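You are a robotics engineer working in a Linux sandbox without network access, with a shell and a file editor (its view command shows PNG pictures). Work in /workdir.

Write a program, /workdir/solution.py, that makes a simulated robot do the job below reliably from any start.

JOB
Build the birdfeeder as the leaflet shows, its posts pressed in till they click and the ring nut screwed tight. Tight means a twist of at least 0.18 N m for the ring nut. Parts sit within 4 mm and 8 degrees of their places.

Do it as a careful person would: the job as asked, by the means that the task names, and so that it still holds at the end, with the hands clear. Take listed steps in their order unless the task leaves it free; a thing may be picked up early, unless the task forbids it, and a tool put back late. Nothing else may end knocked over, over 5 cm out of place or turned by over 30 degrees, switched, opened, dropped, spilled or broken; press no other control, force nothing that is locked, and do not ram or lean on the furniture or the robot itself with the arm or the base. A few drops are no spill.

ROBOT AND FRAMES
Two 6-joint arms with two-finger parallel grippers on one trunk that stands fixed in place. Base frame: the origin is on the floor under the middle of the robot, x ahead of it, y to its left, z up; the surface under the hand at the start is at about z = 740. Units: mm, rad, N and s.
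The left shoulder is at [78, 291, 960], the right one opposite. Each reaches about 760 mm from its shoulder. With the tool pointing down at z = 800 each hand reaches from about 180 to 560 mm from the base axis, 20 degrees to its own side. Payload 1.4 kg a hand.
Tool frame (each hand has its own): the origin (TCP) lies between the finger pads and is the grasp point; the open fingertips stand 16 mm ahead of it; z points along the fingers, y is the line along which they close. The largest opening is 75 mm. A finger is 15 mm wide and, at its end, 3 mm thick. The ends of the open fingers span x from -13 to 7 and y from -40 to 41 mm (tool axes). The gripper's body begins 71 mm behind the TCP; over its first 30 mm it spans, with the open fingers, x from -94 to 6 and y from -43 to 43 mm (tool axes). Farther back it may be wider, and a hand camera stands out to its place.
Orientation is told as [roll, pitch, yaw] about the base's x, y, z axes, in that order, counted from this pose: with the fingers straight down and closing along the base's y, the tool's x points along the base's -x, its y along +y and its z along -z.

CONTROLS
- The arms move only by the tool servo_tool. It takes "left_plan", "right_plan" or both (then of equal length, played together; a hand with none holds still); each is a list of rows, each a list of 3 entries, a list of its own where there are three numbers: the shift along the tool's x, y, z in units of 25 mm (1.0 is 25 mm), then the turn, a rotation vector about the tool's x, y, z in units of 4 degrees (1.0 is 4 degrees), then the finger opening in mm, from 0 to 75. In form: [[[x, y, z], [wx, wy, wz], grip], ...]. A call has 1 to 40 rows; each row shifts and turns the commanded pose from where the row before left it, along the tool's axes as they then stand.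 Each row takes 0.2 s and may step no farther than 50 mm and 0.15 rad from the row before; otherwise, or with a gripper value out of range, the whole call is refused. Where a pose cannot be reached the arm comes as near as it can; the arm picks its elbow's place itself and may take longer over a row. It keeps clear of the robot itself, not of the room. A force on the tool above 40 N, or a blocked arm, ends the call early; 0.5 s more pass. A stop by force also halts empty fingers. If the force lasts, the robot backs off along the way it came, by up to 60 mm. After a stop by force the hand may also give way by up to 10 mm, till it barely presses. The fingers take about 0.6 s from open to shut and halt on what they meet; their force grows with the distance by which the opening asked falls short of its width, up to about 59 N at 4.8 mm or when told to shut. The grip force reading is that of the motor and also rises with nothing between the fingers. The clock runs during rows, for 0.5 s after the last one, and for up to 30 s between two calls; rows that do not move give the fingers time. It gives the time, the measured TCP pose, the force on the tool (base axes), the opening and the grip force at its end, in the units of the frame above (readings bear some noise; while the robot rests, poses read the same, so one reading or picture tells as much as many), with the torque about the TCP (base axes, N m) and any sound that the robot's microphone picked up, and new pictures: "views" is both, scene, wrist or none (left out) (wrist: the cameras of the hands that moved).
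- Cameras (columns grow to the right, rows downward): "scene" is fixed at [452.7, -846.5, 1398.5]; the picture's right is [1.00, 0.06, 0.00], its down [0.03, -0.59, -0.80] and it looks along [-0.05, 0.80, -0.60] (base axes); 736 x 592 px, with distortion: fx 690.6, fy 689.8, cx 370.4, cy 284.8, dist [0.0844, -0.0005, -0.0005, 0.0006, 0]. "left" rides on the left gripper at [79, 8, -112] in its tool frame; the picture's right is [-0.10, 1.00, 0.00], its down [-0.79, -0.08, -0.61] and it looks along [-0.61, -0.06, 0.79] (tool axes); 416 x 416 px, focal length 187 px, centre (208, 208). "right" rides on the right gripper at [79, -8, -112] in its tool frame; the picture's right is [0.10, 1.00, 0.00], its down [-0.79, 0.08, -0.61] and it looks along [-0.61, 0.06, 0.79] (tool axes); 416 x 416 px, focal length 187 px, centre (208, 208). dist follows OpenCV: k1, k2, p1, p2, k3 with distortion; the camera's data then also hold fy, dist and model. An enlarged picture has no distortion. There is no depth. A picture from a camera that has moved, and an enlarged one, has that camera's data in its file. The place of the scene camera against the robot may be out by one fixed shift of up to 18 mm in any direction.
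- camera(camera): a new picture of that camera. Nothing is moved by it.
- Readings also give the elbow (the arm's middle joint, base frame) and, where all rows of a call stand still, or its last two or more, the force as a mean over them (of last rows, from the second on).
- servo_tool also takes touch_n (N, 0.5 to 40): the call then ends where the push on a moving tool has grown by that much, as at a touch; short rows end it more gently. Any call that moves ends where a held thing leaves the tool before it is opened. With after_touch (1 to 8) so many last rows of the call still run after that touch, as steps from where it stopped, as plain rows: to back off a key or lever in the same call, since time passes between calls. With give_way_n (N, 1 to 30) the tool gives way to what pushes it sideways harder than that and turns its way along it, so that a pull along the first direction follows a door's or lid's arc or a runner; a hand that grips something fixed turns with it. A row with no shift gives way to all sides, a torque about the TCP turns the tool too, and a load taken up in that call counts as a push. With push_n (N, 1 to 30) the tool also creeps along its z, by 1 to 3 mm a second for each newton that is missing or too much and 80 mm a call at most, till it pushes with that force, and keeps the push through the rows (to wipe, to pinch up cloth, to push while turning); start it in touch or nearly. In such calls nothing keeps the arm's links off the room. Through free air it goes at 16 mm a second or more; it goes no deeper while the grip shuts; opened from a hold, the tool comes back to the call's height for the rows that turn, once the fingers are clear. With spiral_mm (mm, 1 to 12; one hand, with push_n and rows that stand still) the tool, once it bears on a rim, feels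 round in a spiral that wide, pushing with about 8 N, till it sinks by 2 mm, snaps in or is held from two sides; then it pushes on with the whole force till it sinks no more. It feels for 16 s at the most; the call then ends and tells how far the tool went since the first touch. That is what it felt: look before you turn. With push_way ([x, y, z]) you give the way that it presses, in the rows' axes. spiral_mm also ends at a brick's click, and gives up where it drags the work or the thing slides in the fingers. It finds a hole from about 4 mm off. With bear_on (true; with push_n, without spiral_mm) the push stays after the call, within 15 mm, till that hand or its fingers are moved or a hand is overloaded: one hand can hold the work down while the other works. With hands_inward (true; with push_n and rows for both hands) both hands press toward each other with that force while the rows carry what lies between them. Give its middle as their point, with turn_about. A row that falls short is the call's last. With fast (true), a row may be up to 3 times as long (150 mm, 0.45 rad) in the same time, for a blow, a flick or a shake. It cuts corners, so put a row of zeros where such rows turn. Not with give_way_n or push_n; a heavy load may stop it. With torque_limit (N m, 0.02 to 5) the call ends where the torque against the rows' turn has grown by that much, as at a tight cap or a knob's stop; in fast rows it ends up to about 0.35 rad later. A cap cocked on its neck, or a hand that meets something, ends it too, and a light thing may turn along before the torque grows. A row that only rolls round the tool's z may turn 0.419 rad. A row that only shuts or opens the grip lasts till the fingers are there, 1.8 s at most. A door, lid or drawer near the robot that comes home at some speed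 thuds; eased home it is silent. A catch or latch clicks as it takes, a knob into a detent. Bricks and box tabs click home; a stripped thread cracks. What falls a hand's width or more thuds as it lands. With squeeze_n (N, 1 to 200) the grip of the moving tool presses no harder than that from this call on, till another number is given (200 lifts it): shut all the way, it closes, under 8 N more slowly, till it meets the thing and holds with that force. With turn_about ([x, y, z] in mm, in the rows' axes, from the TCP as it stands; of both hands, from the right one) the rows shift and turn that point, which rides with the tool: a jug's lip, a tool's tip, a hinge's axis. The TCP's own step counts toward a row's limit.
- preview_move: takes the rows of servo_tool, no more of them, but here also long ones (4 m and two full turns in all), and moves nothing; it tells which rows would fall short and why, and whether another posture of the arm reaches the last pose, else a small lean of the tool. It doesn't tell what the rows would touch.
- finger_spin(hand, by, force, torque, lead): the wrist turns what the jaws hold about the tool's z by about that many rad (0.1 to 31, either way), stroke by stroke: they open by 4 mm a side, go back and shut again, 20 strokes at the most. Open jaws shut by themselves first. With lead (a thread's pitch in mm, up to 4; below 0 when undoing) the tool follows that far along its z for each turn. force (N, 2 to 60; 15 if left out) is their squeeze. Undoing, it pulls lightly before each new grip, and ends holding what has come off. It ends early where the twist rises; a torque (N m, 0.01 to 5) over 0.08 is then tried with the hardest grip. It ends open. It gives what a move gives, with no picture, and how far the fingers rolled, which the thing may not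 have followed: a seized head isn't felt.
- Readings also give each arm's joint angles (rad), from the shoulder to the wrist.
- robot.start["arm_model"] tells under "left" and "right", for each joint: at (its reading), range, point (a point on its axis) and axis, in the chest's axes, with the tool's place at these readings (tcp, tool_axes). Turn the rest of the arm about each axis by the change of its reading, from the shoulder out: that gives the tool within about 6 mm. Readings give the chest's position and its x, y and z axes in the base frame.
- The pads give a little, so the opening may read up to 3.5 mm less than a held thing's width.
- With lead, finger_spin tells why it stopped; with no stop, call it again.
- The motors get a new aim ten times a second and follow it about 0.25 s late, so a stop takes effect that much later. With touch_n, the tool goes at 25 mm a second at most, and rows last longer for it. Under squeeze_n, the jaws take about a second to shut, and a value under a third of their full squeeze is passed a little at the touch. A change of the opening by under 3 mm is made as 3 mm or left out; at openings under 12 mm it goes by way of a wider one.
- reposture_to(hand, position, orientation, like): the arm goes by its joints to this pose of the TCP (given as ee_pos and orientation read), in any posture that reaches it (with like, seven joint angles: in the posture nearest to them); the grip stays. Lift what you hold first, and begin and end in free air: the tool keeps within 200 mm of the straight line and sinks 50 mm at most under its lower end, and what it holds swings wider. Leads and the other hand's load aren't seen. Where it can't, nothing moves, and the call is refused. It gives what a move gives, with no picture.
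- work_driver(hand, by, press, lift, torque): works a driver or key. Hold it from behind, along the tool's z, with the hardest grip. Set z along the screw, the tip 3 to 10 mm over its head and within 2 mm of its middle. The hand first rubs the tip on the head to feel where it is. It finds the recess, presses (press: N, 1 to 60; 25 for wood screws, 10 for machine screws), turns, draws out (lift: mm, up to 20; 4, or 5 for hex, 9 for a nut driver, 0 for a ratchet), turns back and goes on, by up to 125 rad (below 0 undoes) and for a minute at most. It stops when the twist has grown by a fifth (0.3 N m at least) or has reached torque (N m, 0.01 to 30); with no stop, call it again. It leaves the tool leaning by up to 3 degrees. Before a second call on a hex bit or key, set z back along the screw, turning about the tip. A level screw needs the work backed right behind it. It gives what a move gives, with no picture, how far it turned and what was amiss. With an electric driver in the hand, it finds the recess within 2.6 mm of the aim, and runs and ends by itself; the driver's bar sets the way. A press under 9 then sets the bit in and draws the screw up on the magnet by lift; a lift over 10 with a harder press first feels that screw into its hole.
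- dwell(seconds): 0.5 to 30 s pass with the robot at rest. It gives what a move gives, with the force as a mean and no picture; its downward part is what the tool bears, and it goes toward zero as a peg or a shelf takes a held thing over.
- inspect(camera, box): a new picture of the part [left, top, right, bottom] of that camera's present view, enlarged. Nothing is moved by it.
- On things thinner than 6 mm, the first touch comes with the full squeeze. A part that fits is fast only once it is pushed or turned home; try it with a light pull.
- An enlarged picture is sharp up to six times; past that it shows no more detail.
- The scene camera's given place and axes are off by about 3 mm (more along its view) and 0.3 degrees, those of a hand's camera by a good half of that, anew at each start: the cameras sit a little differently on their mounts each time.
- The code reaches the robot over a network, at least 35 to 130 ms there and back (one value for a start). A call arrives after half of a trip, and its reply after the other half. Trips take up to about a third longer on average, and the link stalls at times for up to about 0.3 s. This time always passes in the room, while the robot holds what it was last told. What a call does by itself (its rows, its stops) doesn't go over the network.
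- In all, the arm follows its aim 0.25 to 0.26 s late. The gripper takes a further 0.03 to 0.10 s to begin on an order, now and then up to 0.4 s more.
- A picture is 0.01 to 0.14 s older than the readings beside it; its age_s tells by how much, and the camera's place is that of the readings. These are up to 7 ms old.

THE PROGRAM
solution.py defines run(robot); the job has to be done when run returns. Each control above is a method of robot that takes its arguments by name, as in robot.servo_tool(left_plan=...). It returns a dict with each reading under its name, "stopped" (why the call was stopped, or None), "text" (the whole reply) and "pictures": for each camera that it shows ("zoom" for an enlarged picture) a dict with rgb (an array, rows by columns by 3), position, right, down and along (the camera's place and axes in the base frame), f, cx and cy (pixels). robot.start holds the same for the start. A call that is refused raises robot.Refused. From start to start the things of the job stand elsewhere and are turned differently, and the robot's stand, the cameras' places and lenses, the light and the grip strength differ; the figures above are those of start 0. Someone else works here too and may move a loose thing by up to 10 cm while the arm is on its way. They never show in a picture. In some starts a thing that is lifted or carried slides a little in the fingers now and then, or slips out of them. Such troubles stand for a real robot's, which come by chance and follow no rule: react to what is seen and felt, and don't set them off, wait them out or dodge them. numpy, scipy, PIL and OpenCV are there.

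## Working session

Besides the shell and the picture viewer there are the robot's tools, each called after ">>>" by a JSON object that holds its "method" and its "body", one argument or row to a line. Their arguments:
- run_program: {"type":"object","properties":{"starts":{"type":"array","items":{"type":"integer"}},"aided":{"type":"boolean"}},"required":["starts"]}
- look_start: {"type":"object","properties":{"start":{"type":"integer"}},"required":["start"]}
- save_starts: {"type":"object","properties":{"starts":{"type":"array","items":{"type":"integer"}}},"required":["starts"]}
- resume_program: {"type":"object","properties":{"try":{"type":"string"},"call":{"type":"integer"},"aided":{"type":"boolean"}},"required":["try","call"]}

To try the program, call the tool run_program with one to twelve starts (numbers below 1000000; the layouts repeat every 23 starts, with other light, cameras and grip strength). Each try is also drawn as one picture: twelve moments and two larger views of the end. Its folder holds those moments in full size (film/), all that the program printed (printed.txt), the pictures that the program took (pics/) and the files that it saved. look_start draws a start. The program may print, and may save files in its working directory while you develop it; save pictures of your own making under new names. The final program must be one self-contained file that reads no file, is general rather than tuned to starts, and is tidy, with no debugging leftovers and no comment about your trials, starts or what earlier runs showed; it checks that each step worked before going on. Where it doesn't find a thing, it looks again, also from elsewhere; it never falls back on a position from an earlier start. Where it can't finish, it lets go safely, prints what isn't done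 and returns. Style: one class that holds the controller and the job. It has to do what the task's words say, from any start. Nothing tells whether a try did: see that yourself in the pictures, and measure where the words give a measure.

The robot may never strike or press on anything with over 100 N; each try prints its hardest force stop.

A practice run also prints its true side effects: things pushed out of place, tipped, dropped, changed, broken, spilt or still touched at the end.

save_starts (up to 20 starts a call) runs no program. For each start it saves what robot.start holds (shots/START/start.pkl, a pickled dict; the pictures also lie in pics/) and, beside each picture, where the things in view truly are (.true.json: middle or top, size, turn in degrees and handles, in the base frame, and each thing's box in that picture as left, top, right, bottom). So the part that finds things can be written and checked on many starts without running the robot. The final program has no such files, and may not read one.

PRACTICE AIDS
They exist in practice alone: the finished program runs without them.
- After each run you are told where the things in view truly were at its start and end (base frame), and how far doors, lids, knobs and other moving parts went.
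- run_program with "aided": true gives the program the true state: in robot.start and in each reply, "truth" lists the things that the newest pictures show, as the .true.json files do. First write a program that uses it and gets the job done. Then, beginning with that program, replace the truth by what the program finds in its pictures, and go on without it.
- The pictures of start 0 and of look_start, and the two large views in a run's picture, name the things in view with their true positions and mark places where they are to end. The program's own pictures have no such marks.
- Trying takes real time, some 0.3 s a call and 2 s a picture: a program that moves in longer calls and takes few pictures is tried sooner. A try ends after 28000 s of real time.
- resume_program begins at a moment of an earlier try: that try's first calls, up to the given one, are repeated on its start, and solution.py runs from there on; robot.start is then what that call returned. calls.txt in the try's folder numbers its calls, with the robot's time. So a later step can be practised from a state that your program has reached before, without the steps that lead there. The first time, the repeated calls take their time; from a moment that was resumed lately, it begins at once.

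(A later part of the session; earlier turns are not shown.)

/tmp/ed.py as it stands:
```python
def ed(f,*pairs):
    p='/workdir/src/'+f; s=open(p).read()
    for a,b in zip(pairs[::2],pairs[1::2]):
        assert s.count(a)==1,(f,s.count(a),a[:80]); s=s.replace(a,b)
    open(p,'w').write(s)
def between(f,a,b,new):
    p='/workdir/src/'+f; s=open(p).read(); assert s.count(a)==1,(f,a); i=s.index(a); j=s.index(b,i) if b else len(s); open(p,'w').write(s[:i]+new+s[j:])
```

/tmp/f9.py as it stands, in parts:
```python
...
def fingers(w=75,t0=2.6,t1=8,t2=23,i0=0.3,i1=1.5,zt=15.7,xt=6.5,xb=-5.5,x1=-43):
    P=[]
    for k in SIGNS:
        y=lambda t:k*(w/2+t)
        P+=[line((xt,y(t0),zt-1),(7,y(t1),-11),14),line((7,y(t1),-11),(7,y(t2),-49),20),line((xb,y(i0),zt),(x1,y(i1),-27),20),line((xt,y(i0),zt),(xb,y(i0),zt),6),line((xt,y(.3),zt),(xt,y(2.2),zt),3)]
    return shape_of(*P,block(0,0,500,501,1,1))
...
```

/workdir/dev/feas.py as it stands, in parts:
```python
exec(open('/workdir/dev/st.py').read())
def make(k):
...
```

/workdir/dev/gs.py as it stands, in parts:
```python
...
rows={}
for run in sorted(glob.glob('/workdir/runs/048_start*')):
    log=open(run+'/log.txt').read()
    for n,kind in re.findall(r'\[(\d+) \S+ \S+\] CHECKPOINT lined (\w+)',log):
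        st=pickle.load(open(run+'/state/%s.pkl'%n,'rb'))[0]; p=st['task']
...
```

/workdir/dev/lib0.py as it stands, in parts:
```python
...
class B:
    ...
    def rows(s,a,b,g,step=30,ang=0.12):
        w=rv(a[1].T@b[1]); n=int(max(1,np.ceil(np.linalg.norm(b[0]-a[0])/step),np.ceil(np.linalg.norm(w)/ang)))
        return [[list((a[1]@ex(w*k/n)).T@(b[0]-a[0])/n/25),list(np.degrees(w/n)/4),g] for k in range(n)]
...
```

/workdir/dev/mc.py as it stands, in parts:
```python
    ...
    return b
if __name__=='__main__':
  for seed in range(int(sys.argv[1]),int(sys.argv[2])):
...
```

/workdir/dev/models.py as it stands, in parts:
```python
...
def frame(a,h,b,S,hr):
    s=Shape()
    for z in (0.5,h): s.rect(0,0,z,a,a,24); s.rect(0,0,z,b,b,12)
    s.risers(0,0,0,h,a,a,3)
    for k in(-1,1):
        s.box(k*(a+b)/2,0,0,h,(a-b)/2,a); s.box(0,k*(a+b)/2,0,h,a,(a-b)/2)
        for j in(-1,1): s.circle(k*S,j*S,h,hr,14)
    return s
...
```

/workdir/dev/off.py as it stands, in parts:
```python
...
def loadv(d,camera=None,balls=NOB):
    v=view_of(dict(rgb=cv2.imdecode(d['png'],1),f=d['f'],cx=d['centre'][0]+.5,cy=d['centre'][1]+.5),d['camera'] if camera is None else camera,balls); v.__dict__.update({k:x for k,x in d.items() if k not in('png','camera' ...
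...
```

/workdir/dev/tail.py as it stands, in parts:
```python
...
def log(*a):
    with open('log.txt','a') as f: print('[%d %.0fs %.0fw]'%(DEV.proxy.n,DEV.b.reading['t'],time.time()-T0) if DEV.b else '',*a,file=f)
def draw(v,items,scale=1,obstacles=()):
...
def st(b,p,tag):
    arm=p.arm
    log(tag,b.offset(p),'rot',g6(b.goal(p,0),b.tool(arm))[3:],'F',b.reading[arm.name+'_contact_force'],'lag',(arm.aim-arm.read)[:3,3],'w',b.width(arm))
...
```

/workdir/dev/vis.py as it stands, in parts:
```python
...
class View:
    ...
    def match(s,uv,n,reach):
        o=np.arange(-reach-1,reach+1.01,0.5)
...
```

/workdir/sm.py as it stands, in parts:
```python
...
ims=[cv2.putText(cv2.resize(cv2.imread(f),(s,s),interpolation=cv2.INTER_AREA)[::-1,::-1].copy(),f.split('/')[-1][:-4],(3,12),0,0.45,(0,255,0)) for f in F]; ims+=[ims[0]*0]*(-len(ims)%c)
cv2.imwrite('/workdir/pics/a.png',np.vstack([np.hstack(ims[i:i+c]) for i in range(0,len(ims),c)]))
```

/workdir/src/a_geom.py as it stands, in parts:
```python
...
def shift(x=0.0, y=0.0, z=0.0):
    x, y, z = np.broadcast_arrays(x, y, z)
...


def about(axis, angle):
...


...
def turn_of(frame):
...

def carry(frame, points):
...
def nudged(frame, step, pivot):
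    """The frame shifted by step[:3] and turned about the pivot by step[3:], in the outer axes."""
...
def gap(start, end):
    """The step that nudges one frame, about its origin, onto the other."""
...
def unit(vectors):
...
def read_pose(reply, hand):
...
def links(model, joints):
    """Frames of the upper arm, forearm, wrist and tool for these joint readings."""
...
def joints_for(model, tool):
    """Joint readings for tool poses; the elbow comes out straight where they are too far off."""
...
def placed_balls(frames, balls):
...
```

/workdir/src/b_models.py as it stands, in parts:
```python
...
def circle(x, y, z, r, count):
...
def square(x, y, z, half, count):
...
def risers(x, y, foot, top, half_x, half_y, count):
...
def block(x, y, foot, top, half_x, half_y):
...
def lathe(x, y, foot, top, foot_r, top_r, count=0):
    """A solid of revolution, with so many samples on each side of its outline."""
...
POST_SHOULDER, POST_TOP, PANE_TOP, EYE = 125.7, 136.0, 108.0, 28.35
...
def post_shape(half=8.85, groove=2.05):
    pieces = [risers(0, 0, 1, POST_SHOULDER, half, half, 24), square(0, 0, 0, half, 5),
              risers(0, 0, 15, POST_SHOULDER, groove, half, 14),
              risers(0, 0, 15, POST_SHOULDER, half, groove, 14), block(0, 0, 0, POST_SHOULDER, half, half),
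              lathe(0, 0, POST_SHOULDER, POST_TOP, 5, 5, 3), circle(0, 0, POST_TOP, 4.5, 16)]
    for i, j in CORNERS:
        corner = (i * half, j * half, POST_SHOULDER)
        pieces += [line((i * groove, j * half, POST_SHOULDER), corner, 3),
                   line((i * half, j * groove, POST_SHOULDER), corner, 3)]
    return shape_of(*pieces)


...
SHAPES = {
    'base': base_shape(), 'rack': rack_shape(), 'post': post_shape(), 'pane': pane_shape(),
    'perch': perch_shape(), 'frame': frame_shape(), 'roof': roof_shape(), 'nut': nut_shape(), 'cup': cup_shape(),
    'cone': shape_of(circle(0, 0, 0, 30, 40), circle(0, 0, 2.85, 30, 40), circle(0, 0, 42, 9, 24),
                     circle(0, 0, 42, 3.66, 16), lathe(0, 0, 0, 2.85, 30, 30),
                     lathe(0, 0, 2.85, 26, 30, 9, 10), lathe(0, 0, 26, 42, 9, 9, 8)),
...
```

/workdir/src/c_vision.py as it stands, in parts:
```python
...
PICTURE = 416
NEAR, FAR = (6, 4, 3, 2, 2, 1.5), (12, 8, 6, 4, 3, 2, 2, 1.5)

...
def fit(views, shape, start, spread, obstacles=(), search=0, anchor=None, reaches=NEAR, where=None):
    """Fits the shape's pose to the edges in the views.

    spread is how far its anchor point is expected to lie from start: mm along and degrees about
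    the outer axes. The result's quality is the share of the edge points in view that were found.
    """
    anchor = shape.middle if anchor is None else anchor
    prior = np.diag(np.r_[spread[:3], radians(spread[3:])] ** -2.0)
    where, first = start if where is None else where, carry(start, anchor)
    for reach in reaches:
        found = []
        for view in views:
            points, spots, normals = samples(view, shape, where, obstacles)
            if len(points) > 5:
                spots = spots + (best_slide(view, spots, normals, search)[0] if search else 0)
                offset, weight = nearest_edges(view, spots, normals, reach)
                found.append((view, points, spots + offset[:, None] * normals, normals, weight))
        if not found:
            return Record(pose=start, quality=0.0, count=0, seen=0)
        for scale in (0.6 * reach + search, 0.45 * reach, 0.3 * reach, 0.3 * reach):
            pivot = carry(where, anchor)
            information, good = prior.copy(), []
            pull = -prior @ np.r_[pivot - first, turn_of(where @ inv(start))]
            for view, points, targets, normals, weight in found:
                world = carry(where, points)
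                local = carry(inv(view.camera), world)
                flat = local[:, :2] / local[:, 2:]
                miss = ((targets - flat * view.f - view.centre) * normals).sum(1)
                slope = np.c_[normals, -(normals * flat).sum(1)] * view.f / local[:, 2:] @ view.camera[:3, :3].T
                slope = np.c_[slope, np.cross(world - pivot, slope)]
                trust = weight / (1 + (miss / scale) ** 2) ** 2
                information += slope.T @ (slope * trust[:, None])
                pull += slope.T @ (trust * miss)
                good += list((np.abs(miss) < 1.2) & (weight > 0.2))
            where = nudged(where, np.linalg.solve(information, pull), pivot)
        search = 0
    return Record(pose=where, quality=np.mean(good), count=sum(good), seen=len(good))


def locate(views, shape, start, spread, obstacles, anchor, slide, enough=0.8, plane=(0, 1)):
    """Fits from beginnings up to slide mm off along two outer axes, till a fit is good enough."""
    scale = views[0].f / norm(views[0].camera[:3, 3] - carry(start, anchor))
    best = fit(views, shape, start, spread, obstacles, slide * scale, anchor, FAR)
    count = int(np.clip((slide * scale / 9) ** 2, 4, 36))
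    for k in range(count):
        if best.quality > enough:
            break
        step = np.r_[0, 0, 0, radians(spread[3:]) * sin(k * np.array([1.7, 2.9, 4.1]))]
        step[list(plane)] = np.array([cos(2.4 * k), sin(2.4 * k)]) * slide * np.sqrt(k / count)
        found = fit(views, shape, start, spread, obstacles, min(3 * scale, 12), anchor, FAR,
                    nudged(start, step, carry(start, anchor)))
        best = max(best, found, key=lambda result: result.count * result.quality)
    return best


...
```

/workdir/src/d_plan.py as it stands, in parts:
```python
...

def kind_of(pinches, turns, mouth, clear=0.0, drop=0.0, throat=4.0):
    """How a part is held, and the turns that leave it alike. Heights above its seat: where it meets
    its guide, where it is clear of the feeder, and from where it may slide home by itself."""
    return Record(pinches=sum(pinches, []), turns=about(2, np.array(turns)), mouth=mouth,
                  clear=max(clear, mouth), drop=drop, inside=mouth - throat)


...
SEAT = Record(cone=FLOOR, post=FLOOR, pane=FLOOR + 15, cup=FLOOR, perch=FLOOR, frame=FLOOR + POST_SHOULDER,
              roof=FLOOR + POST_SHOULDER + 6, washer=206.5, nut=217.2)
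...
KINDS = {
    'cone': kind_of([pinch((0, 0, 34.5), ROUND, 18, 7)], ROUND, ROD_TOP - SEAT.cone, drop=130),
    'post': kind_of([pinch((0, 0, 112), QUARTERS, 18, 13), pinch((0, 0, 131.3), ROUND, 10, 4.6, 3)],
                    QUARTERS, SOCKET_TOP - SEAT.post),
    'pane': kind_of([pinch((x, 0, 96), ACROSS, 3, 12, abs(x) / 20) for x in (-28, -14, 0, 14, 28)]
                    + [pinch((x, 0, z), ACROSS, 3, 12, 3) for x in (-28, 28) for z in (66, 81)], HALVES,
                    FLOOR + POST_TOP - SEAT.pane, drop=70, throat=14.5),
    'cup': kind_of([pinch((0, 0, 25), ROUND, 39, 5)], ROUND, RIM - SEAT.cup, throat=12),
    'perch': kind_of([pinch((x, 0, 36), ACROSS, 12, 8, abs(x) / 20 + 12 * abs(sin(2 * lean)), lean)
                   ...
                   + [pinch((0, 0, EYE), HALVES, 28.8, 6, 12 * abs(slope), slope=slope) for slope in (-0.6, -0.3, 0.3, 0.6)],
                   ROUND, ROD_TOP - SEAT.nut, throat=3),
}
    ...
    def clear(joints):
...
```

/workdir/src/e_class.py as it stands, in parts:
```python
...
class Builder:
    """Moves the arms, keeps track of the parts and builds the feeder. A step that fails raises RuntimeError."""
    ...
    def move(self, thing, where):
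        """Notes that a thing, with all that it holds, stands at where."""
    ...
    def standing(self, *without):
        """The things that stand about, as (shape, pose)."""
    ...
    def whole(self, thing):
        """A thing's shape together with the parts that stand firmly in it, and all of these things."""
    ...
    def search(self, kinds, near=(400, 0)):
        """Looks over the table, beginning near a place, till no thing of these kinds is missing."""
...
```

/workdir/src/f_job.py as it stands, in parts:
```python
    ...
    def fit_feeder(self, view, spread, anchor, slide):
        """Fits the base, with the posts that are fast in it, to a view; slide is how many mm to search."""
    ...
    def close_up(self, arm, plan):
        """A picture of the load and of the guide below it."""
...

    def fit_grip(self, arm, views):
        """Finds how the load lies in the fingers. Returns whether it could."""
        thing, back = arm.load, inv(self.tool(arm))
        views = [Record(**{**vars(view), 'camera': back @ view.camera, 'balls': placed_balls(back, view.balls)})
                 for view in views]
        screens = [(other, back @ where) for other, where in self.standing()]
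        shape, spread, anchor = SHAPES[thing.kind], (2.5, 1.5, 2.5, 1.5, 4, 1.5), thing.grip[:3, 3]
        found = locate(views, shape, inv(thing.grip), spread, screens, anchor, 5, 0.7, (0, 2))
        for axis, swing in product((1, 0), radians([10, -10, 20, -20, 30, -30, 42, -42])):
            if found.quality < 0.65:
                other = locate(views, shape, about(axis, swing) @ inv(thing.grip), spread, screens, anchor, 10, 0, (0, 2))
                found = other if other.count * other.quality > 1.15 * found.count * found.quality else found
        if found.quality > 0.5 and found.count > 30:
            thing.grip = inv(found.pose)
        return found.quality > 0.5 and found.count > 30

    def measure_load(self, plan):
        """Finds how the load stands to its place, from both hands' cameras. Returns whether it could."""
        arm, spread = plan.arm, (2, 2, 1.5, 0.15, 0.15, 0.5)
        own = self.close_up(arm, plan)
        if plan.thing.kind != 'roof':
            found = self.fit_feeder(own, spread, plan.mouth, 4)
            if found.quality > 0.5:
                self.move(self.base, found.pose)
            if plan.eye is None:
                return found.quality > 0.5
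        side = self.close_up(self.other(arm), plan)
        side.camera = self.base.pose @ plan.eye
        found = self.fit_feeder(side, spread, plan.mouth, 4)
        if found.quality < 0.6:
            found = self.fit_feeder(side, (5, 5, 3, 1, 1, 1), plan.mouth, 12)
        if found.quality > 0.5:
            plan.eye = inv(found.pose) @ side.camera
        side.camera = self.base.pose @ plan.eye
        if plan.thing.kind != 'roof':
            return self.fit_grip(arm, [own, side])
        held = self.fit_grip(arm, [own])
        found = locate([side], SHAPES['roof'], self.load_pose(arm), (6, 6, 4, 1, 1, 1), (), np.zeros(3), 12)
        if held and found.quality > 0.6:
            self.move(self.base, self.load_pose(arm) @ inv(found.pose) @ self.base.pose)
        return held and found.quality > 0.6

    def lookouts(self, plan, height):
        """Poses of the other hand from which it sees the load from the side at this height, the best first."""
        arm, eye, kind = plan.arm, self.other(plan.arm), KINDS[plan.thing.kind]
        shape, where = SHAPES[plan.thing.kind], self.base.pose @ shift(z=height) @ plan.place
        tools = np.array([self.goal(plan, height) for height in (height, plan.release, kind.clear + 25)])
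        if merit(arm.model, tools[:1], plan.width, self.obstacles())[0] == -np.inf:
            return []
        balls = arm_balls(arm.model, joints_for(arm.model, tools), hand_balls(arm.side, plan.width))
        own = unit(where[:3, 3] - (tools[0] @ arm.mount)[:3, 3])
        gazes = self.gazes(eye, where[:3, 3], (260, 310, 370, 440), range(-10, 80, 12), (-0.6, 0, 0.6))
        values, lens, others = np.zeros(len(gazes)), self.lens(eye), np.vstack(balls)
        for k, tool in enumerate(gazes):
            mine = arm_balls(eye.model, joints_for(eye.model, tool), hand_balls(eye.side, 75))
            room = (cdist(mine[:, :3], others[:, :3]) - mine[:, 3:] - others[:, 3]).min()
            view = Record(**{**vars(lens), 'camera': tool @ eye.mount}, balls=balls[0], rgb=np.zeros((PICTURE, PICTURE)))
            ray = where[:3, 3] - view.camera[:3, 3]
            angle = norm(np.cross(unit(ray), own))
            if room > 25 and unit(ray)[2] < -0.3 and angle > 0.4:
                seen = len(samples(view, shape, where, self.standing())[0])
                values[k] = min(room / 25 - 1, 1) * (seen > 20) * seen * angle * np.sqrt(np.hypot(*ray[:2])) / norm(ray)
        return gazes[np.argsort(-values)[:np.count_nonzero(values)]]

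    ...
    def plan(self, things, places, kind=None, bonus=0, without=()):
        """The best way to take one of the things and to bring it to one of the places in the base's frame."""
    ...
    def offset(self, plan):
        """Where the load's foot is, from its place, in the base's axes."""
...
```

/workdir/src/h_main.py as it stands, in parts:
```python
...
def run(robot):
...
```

```bash
cd /workdir && cp -r src /workdir/dev/src048 && cat > /tmp/e1.py <<'EOF'
exec(open('/workdir/dev/ed.py').read())
ed('c_vision.py',
'''NEAR, FAR = (6''','''INDEPENDENT_SAMPLES = 20
NEAR, FAR = (6''',
'''    the outer axes. The result's quality is the share of the edge points in view that were found.
''','''    the outer axes. The result's quality is the share of the edge points in view that were found,
    and its doubt is the covariance of a step about its pivot.
''',
'''            return Record(pose=start, quality=0.0, count=0, seen=0)''',
'''            return Record(pose=start, quality=0.0, count=0, seen=0, pivot=first, doubt=inv(prior))''',
'''                trust = weight / (1 + (miss / scale) ** 2) ** 2
''','''                trust = weight / (1 + (miss / scale) ** 2) ** 2
                trust *= min(1, INDEPENDENT_SAMPLES / (trust.sum() + 1e-9))
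''',
'''    return Record(pose=where, quality=np.mean(good), count=sum(good), seen=len(good))
''','''    return Record(pose=where, quality=np.mean(good), count=sum(good), seen=len(good), pivot=pivot,
                  doubt=inv(information))


def worth(found):
    return found.count * found.quality


def doubt_at(found, point, frame=np.eye(4)):
    """A fit's covariance for a step about a point; frame is that in which the fit was made."""
    turn = frame[:3, :3]
    change = np.block([[turn, np.cross(point - carry(frame, found.pivot), np.eye(3)) @ turn], [np.zeros((3, 3)), turn]])
    return change @ found.doubt @ change.T


def depth_doubt(view, point, spread):
    ray = np.r_[unit(point - view.camera[:3, 3]) * spread, 0, 0, 0]
    return np.outer(ray, ray)
''',
'''min(3 * scale, 12), anchor, FAR,''','''np.clip(slide * scale / count ** 0.5, 6, 24), anchor, FAR,''',
'''key=lambda result: result.count * result.quality)
    return best''','''key=worth)
    return best''')
ed('b_models.py',
'''    pieces = [risers(0, 0, 1, POST_SHOULDER, half, half, 24), square(0, 0, 0, half, 5),
              risers(0, 0, 15, POST_SHOULDER, groove, half, 14),
              risers(0, 0, 15, POST_SHOULDER, half, groove, 14), block(0, 0, 0, POST_SHOULDER, half, half),
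              lathe(0, 0, POST_SHOULDER, POST_TOP, 5, 5, 3), circle(0, 0, POST_TOP, 4.5, 16)]''',
'''    pieces = [risers(0, 0, 1, POST_SHOULDER, half, half, 16), square(0, 0, 0, half, 10),
              risers(0, 0, 15, POST_SHOULDER, groove, half, 7),
              risers(0, 0, 15, POST_SHOULDER, half, groove, 7), block(0, 0, 0, POST_SHOULDER, half, half),
              square(0, 0, 15, half, 4), lathe(0, 0, POST_SHOULDER, POST_TOP, 5, 5, 3), circle(0, 0, POST_TOP, 4.5, 16)]''')
between('f_job.py','    def fit_grip(self','    def lookouts(self','''    def fit_load(self, plan, view, start, spread):
        """Fits the load's pose in the tool's frame to a view. It may have slid or swung between the fingers."""
        back, shape = inv(self.tool(plan.arm)), SHAPES[plan.thing.kind]
        view = Record(**{**vars(view), 'camera': back @ view.camera, 'balls': placed_balls(back, view.balls)})
        screens, anchor = [(other, back @ where) for other, where in self.standing()], plan.grip[:3, 3]
        found = fit([view], shape, start, spread, screens, 0, anchor)
        for axis, swing in [(1, 0), *product((1, 0), radians([8, -8, 16, -16, 25, -25, 36, -36]))]:
            if found.seen > 25 and found.quality < (0.62 if swing else 0.8):
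                other = locate([view], shape, about(axis, swing) @ start, spread, screens, anchor, 8, 0 if swing else 0.8, (0, 2))
                found = other if worth(other) > (1.3 if swing else 1.1) * worth(found) else found
        return found if found.quality > 0.5 and found.count > 15 else fit([], shape, start, spread, anchor=anchor)

    def squared(self, plan, load):
        """A pose of the load in the tool's frame, without what the flat pads don't allow."""
        anchor = shift(*plan.grip[:3, 3])
        planned = inv(plan.grip) @ anchor
        return nudged(planned, gap(planned, load @ anchor) * (1, 0, 1, 0, 1, 0), planned[:3, 3]) @ inv(anchor)

    def side_view(self, plan):
        """The other hand's picture of the load, placed by the feeder in it, and the fit that places it."""
        view = self.close_up(self.other(plan.arm), plan)
        view.camera = self.base.pose @ plan.eye
        found = self.fit_feeder(view, (1.5, 1.5, 1, 0.15, 0.15, 0.5), plan.mouth, 4)
        if found.quality < 0.55:
            found = self.fit_feeder(view, (5, 5, 3, 1, 1, 2), plan.mouth, 12)
        if found.quality < 0.5:
            raise RuntimeError('the feeder is not where it had been')
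        plan.eye = inv(found.pose) @ view.camera
        view.camera = self.base.pose @ plan.eye
        return view, found

    def measure_load(self, plan):
        """Finds how the load stands to its place. Each hand's camera tells what lies across its line of sight."""
        arm, thing, play = plan.arm, plan.thing, KINDS[plan.thing.kind].play
        own, tool, start = self.close_up(arm, plan), self.tool(arm), self.squared(plan, inv(thing.grip))
        base = self.fit_feeder(own, (2.5, 2.5, 2, 0.2, 0.2, 0.5), plan.mouth, 5)
        if base.quality < 0.5 or base.count < 20:
            if base.seen > 80:
                raise RuntimeError('the feeder is not where it had been')
            base = fit([], SHAPES['base'], self.base.pose, (6, 6, 4, 0.5, 0.5, 0.5), anchor=plan.mouth)
        self.move(self.base, base.pose)
        spread = (2.5, 0.3, 2.5, play, 2, play)
        held = self.fit_load(plan, own, start, spread)
        if plan.eye is None:
            thing.grip = thing.grip if plan.gauged else inv(held.pose)
            return
        side, placing = self.side_view(plan)
        seen = self.fit_load(plan, side, start, (5, 5, 5, 1 + play, 3, 1 + play))
        if not seen.count and (not held.count or not base.count):
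            raise RuntimeError('the %s cannot be seen in the hand' % thing.kind)
        if seen.count and norm(turn_of(seen.pose @ inv(held.pose))) > 0.05:
            held = self.fit_load(plan, own, self.squared(plan, seen.pose), spread)
        load, foot = tool @ held.pose, (tool @ held.pose)[:3, 3]
        of_base, of_load = doubt_at(base, foot), doubt_at(held, foot, tool) + depth_doubt(own, foot, 1.5)
        of_side = doubt_at(placing, foot) + doubt_at(seen, foot, tool) + depth_doubt(side, foot, 3)
        pull = np.linalg.solve(of_base + of_load + of_side, gap(load, tool @ seen.pose)) * bool(seen.count)
        self.move(self.base, nudged(base.pose, -of_base @ pull, foot))
        thing.grip, plan.gauged = inv(nudged(load, of_load @ pull, foot)) @ tool, True
        self.debug = Record(base=base, held=held, placing=placing, seen=seen, miss=gap(load, tool @ seen.pose), chi=pull @ gap(load, tool @ seen.pose))

''')
ed('d_plan.py','throat=4.0):','throat=4.0, play=0.4):','inside=mouth - throat)','inside=mouth - throat, play=play)',
'RIM - SEAT.cup, throat=12)','RIM - SEAT.cup, throat=12, play=1.5)','SEAT.nut, throat=3)','SEAT.nut, throat=3, play=3)')
EOF
cat dev/ed.py; python3 /tmp/e1.py
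cat > dev/replay.py <<'EOF'
"""replay stored measure_load views: python3 dev/replay.py RUN kind [first call]"""
exec(open('/workdir/dev/st.py').read())
import re
def g6(a,b):
    g=gap(a,b); return np.r_[g[:3],np.degrees(g[3:])]
def pk(run,n,pat):
    f=sorted(glob.glob('/workdir/runs/%s/v/%04d_%s.pkl'%(run,n,pat)),key=len); return [pickle.load(open(x,'rb')) for x in f]
def sequences(run):
    """each: dict(kind, state, base_seen call, watch call, measures=[(n_own,n_end,old offset,outcome)])"""
    L=open('/workdir/runs/%s/log.txt'%run).read().split('\n'); out=[]; cur=None; kind=None
    for l in L:
        m=re.match(r'\[(\d+) \S+ \S+\] +(.*)',l)
        if not m: continue
        n,t=int(m[1]),m[2]
        if t.startswith('install ') and 'RAISED' not in t: kind=t.split()[1]; cur=None
        if t.strip()=='line_up' and cur is None: cur=dict(kind=kind,ms=[],fits=[],state=None,watch=None); out.append(cur)
        if cur is None: continue
        if t.startswith('fit fit_feeder') and not cur['ms'] and cur['watch'] is None: cur['fits'].append(n)
        if t.startswith('eye '): cur['watch']=n
        if t.startswith('measure_load') and 'RAISED' not in t: cur['ms'].append(dict(n=n+1,out=''))
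        if t.startswith('seen '): cur['ms'][-1].update(end=n,old=np.array(re.search(r'\[(.*?)\]',t)[1].split(),float))
        if t.startswith('glide<enter'): cur['ms'][-1]['out']='try '+re.search(r'\[(.*?)\]',t)[0]
        if t.strip()=='lower' and cur['ms']: cur['ms'][-1]['out']+=' IN'
        if t.startswith('CHECKPOINT') and cur['state'] is None: cur['state']=n
    return [c for c in out if c['ms'] and c['state']]
def replay(run,c,limit=99,show=True):
    b=load(run,c['state']); p=b.task; arm=p.arm; rows=[]
    if arm.load is None: return rows
    p.gauged=False; p.thing.grip=p.grip.copy()
    w=pk(run,c['watch'],'fit_feeder_*')[-1]; p.eye=inv(w['pose'])@w['camera']
    if c['kind']!='roof': b.move(b.base,pk(run,c['fits'][0],'fit_feeder_*')[-1]['pose'])
    for m in c['ms'][:limit]:
        if 'end' not in m: continue
        if c['kind']=='roof':
            o=pk(run,m['end'],'fit_grip_roof_0')[0]; s=pk(run,m['end'],'measure_load_roof_0')[0]
            tool=None
            for mv in pickle.load(open('/workdir/runs/%s/moves.pkl'%run,'rb')):
                if mv['n']<m['n']: r=mv['r']
            tool=links(arm.model,joints_for(arm.plain,read_pose(r,arm.name)))[3]
            own=loadv(o,tool@o['camera'],placed_balls(tool,o['balls'])); side=loadv(s,balls=s['balls'])
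        else:
            o=pk(run,m['n'],'fit_feeder_*')[0]; own=loadv(o,balls=o['balls']); tool=own.camera@inv(arm.mount)
            if m['end']>m['n']: s=pk(run,m['end'],'fit_feeder_*')[0]; side=loadv(s,balls=s['balls'])
            else: p.eye=None
        b.tool=lambda a:tool; b.close_up=lambda a,p:own if a is arm else side; b.debug=None; t=time.time()
        try: b.measure_load(p); err=''
        except RuntimeError as e: err=str(e)
        d=b.debug; off=b.offset(p); a=p.grip[:3,3]; dg=g6(inv(p.grip)@shift(*a),inv(p.thing.grip)@shift(*a))
        rows.append(dict(off=off,old=m['old'],d=d,err=err,dg=dg,out=m['out'],n=m['n']))
        if show: print(run[-7:],c['kind'],m['n'],'new',off.round(1),'old',m['old'].round(1),'G',dg.round(1),err or (d and 'q %.2f/%d %.2f/%d|%.2f/%d %.2f/%d miss %s chi %.0f'%(d.base.quality,d.base.count,d.held.quality,d.held.count,d.placing.quality,d.placing.count,d.seen.quality,d.seen.count,d.miss[:3].round(1),d.chi)),m['out'],'%.1fs'%(time.time()-t))
    return rows
if __name__=='__main__':
    np.set_printoptions(precision=1,suppress=True,linewidth=200)
    for a in sys.argv[1:]:
        s,kind,*rest=a.split(':'); run='048_start'+s
        for c in sequences(run):
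            if c['kind']==kind and (not rest or not rest[0] or c['ms'][0]['n']<=int(rest[0])<=c['ms'][-1]['n']+1): replay(run,c,int(rest[1]) if len(rest)>1 else 99)
EOF
python3 dev/replay.py 1:cone:140 9:cone:187:6 10:post:185:4 2:pane:485:6 8:perch:858:4 0:nut::6 2>&1 | cut -c1-230
```

```text
def ed(f,*pairs):
    p='/workdir/src/'+f; s=open(p).read()
    for a,b in zip(pairs[::2],pairs[1::2]):
        assert s.count(a)==1,(f,s.count(a),a[:80]); s=s.replace(a,b)
    open(p,'w').write(s)
def between(f,a,b,new):
    p='/workdir/src/'+f; s=open(p).read(); assert s.count(a)==1,(f,a); i=s.index(a); j=s.index(b,i) if b else len(s); open(p,'w').write(s[:i]+new+s[j:])
_start1 cone 140 new [ -1.6  -1.9 224.7] old [ -2.1  -3.8 226.2] G [-0.8  0.1  2.1  0.1  1.2 -0.1] q 0.83/43 0.85/63|0.98/48 0.93/77 miss [0.7 0.8 5.5] chi 32  0.3s
_start9 cone 174 new [  3.2  -8.9 227.1] old [  2.2  -7.6 226.9] G [ 1.4  0.2 -0.8 -0.   0.8  0. ] q 0.75/40 0.83/81|0.91/50 0.91/96 miss [-0.2 -8.5  3.2] chi 11  0.4s
_start9 cone 177 new [ -0.4   6.5 226.7] old [  3.5   2.7 224.2] G [ 0.7  0.   1.6 -0.   0.6 -0. ] q 0.77/37 0.92/90|1.00/39 0.91/91 miss [ 4.2 -4.2  3.5] chi 11  0.3s
_start9 cone 180 new [ -2.9   5.5 220.9] old [  0.9   1.4 217.4] G [ 1.   0.1  0.6 -0.1  0.5  0.1] q 0.95/40 0.86/84|1.00/28 0.94/92 miss [ 1.5 -1.4  0.6] chi 2  0.1s
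_start9 cone 183 new [ -3.    5.2 220.1] old [  0.9   1.1 216.1] G [ 1.1  0.   0.5 -0.1  0.7  0.1] q 0.90/37 0.90/87|1.00/30 0.93/91 miss [ 1.1 -0.8 -0.1] chi 1  0.1s
_start9 cone 186 new [ -3.8   3.4 218.3] old [ -0.1  -0.5 214.4] G [ 1.1  0.   0.2 -0.   0.7  0. ] q 0.92/35 0.88/85|1.00/28 0.97/92 miss [ 0.   0.7 -0.6] chi 0 try [ -2.62  -1.   209.05] IN 0.1s
start10 post 184 new [13.3 -2.1 41.4] old [13.3 -2.  36.7] G [-4.4 -0.1 -3.   0.1 -7.1 -0. ] q 0.95/310 0.87/94|0.97/227 0.64/70 miss [ 1.2  3.  -0.6] chi 1  0.6s
start10 post 188 new [13.6 -1.9 20.6] old [ 2.4  1.7 24.9] G [-2.  -0.5  7.2  0.8 -8.2 -0.2] q 0.92/366 0.89/96|0.90/189 0.87/103 miss [ -0.3   0.6 -14. ] chi 359  0.4s
start10 post 191 new [ 3.6  0.6 14.4] old [ 2.6  1.2 28. ] G [ 6.2 -0.1  5.2  0.1 -5.  -0. ] q 0.81/319 0.86/83|0.97/187 0.84/102 miss [0.2 1.  1.3] chi 2  0.4s
start10 post 194 new [ 3.9  1.  14.7] old [ 3.8  1.  28.9] G [ 6.9 -0.2  4.   0.2 -1.2 -0.3] q 0.92/318 0.87/88|0.97/179 0.89/104 miss [-0.2  3.   0.9] chi 5  0.2s
_start2 pane 475 new [ -0.7   0.  138.4] old [ -0.6   0.  139. ] G [ 1.7 -0.1 -0.3 -0.4 -0.4  0.4] q 0.79/114 0.91/71|0.72/152 0.97/85 miss [-0.6  0.1  0.6] chi 0  0.8s
_start2 pane 478 new [ -0.6   0.3 130.8] old [ -0.4   0.3 131.2] G [ 1.7 -0.2 -0.4 -0.4 -0.4  0.4] q 0.81/123 1.00/75|0.77/162 0.98/86 miss [-0.2  0.9  1.1] chi 1  0.5s
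_start2 pane 481 new [  2.6   0.1 123.8] old [  1.2  -0.1 124.2] G [ 1.3 -0.2 -0.6 -0.3 -0.5  0.4] q 0.79/131 0.86/65|0.77/161 0.95/84 miss [-0.9  0.7  1.5] chi 2  0.8s
_start2 pane 484 new [  1.2  -0.5 122.5] old [ -0.2  -0.5 122.1] G [ 1.4 -0.2 -0.5 -0.4 -0.4  0.4] q 0.83/133 0.92/71|0.78/167 0.93/82 miss [-0.3  0.5  1.1] chi 1 try [  0.11  -4.69 110.44] 0.5s
_start2 pane 489 new [ -0.3   4.5 121.5] old [ -1.4   4.8 121.9] G [ 2.  -0.1 -1.1 -0.3 -0.3  0.4] q 0.69/111 0.93/71|0.75/151 0.93/82 miss [-1.9  1.2  1.3] chi 2  0.8s
_start2 pane 492 new [ -0.4   1.9 123. ] old [ -1.7   1.9 122.4] G [ 1.6 -0.1 -0.5 -0.3 -0.3  0.4] q 0.78/122 0.91/69|0.79/164 0.90/80 miss [0.2 0.6 1.2] chi 1  0.9s
_start8 perch 857 new [ -4.7  -4.6 130.9] old [  0.  -10.7 130.4] G [ 2.3 -0.2 -3.9  0.2 -0.2 -0. ] q 0.76/184 0.69/41|0.73/191 0.60/64 miss [-4.7  0.9  0.4] chi 34  1.7s
_start8 perch 861 new [-6.4  6.7 26.9] old [-1.6  0.2 25.2] G [ 2.3 -0.2 -3.9  0.2 -0.2 -0. ] None  0.3s
_start8 perch 863 new [-5.5  5.8 18.8] old [-0.7 -0.7 16.9] G [ 2.3 -0.2 -3.9  0.2 -0.2 -0. ] None  0.3s
_start8 perch 865 new [-4.8  6.2 20.7] old [-0.1 -0.3 18.7] G [ 2.3 -0.2 -3.9  0.2 -0.2 -0. ] None try [-0.77  0.   16.5 ] 0.3s
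_start0 nut 828 new [-4.   0.6 18. ] old [-3.9  0.6 18.1] G [-0.7  0.1  1.8  3.8 -1.1  0.4] q 0.60/40 0.87/100|0.69/108 0.72/62 miss [-0.3 -1.6  0.4] chi 1  0.5s
_start0 nut 831 new [-0.9  0.  14.5] old [-0.8  0.  14.5] G [-0.8  0.1  1.8  3.4 -1.2  0.2] q 0.61/43 0.84/97|0.68/106 0.73/63 miss [-0.9 -1.9  0.3] chi 3  0.5s
_start0 nut 834 new [0.5 0.  7.9] old [-0.2 -0.1  7.4] G [-2.1 -0.1  5.5  4.5 -1.3  0.6] q 0.66/48 0.81/91|0.68/104 0.73/66 miss [ 3.8 -2.9  1.5] chi 13 try [-0.27  0.67  5.  ] 0.5s
_start0 nut 839 new [-1.7  0.1  4.6] old [-2.3  0.2  4.2] G [-2.6 -0.1  6.4  4.3 -0.1  0.6] q 0.66/47 0.74/78|0.66/97 0.74/67 miss [ 3.9 -3.4  1.3] chi 23  0.9s
_start0 nut 842 new [ 0.1 -0.4  6.5] old [-0.6 -0.4  6.1] G [-2.6 -0.1  6.2  4.  -0.3  0.6] q 0.70/49 0.75/80|0.65/97 0.79/70 miss [ 3.2 -2.7  1.7] chi 6 try [-0.85  0.42  4.22] 0.9s
_start0 nut 847 new [-1.4  0.4  4.5] old [-2.2  0.2  4. ] G [-2.9 -0.1  6.2  4.7  0.9  0.8] q 0.66/46 0.80/86|0.66/96 0.80/72 miss [ 4.  -2.7  1.9] chi 10  0.3s
```

```bash
cd /workdir && cat > dev/rv.py <<'EOF'
"""overlays of a replay: python3 dev/rv.py s:kind:call:index ..."""
exec(open('/workdir/dev/replay.py').read().split("if __name__")[0])
np.set_printoptions(precision=1,suppress=True,linewidth=200)
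ims=[]; _fl=Builder.fit_load; _ff=Builder.fit_feeder; cur=[]
def fl(b,p,v,*a):
    r=_fl(b,p,v,*a); cur.append(cv2.resize(draw(v,[(SHAPES[p.thing.kind],b.tool(p.arm)@r.pose)],1),(360,360))); return r
def ff(b,v,*a):
    r=_ff(b,v,*a); cur.append(cv2.resize(draw(v,[(b.whole(b.base)[0],r.pose)],1,b.screens(*b.whole(b.base)[1])),(360,360))); return r
Builder.fit_load=fl; Builder.fit_feeder=ff
_ml=Builder.measure_load
def ml(b,p): cur.clear(); return _ml(b,p)
Builder.measure_load=ml
for a in sys.argv[1:]:
    s,kind,n,k=a.split(':'); run=('048_start'+s) if '_' not in s else s
    for c in sequences(run):
        if c['kind']==kind and c['ms'][0]['n']<=int(n)<=c['ms'][-1]['n']+1: replay(run,c,int(k)); ims.append(np.hstack((cur+[np.zeros((360,360,3),np.uint8)]*4)[:4]))
cv2.imwrite('/workdir/pics/a.png',np.vstack(ims)); print('ok')
EOF
python3 dev/rv.py 8:perch:858:1 10:post:185:1 0:nut:835:3 | cut -c1-200
```

```text
_start8 perch 857 new [ -4.7  -4.6 130.9] old [  0.  -10.7 130.4] G [ 2.3 -0.2 -3.9  0.2 -0.2 -0. ] q 0.76/184 0.69/41|0.73/191 0.60/64 miss [-4.7  0.9  0.4] chi 34  2.2s
start10 post 184 new [13.3 -2.1 41.4] old [13.3 -2.  36.7] G [-4.4 -0.1 -3.   0.1 -7.1 -0. ] q 0.95/310 0.87/94|0.97/227 0.64/70 miss [ 1.2  3.  -0.6] chi 1  0.8s
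_start0 nut 828 new [-4.   0.6 18. ] old [-3.9  0.6 18.1] G [-0.7  0.1  1.8  3.8 -1.1  0.4] q 0.60/40 0.87/100|0.69/108 0.72/62 miss [-0.3 -1.6  0.4] chi 1  0.6s
_start0 nut 831 new [-0.9  0.  14.5] old [-0.8  0.  14.5] G [-0.8  0.1  1.8  3.4 -1.2  0.2] q 0.61/43 0.84/97|0.68/106 0.73/63 miss [-0.9 -1.9  0.3] chi 3  0.6s
_start0 nut 834 new [0.5 0.  7.9] old [-0.2 -0.1  7.4] G [-2.1 -0.1  5.5  4.5 -1.3  0.6] q 0.66/48 0.81/91|0.68/104 0.73/66 miss [ 3.8 -2.9  1.5] chi 13 try [-0.27  0.67  5.  ] 0.6s
ok
```

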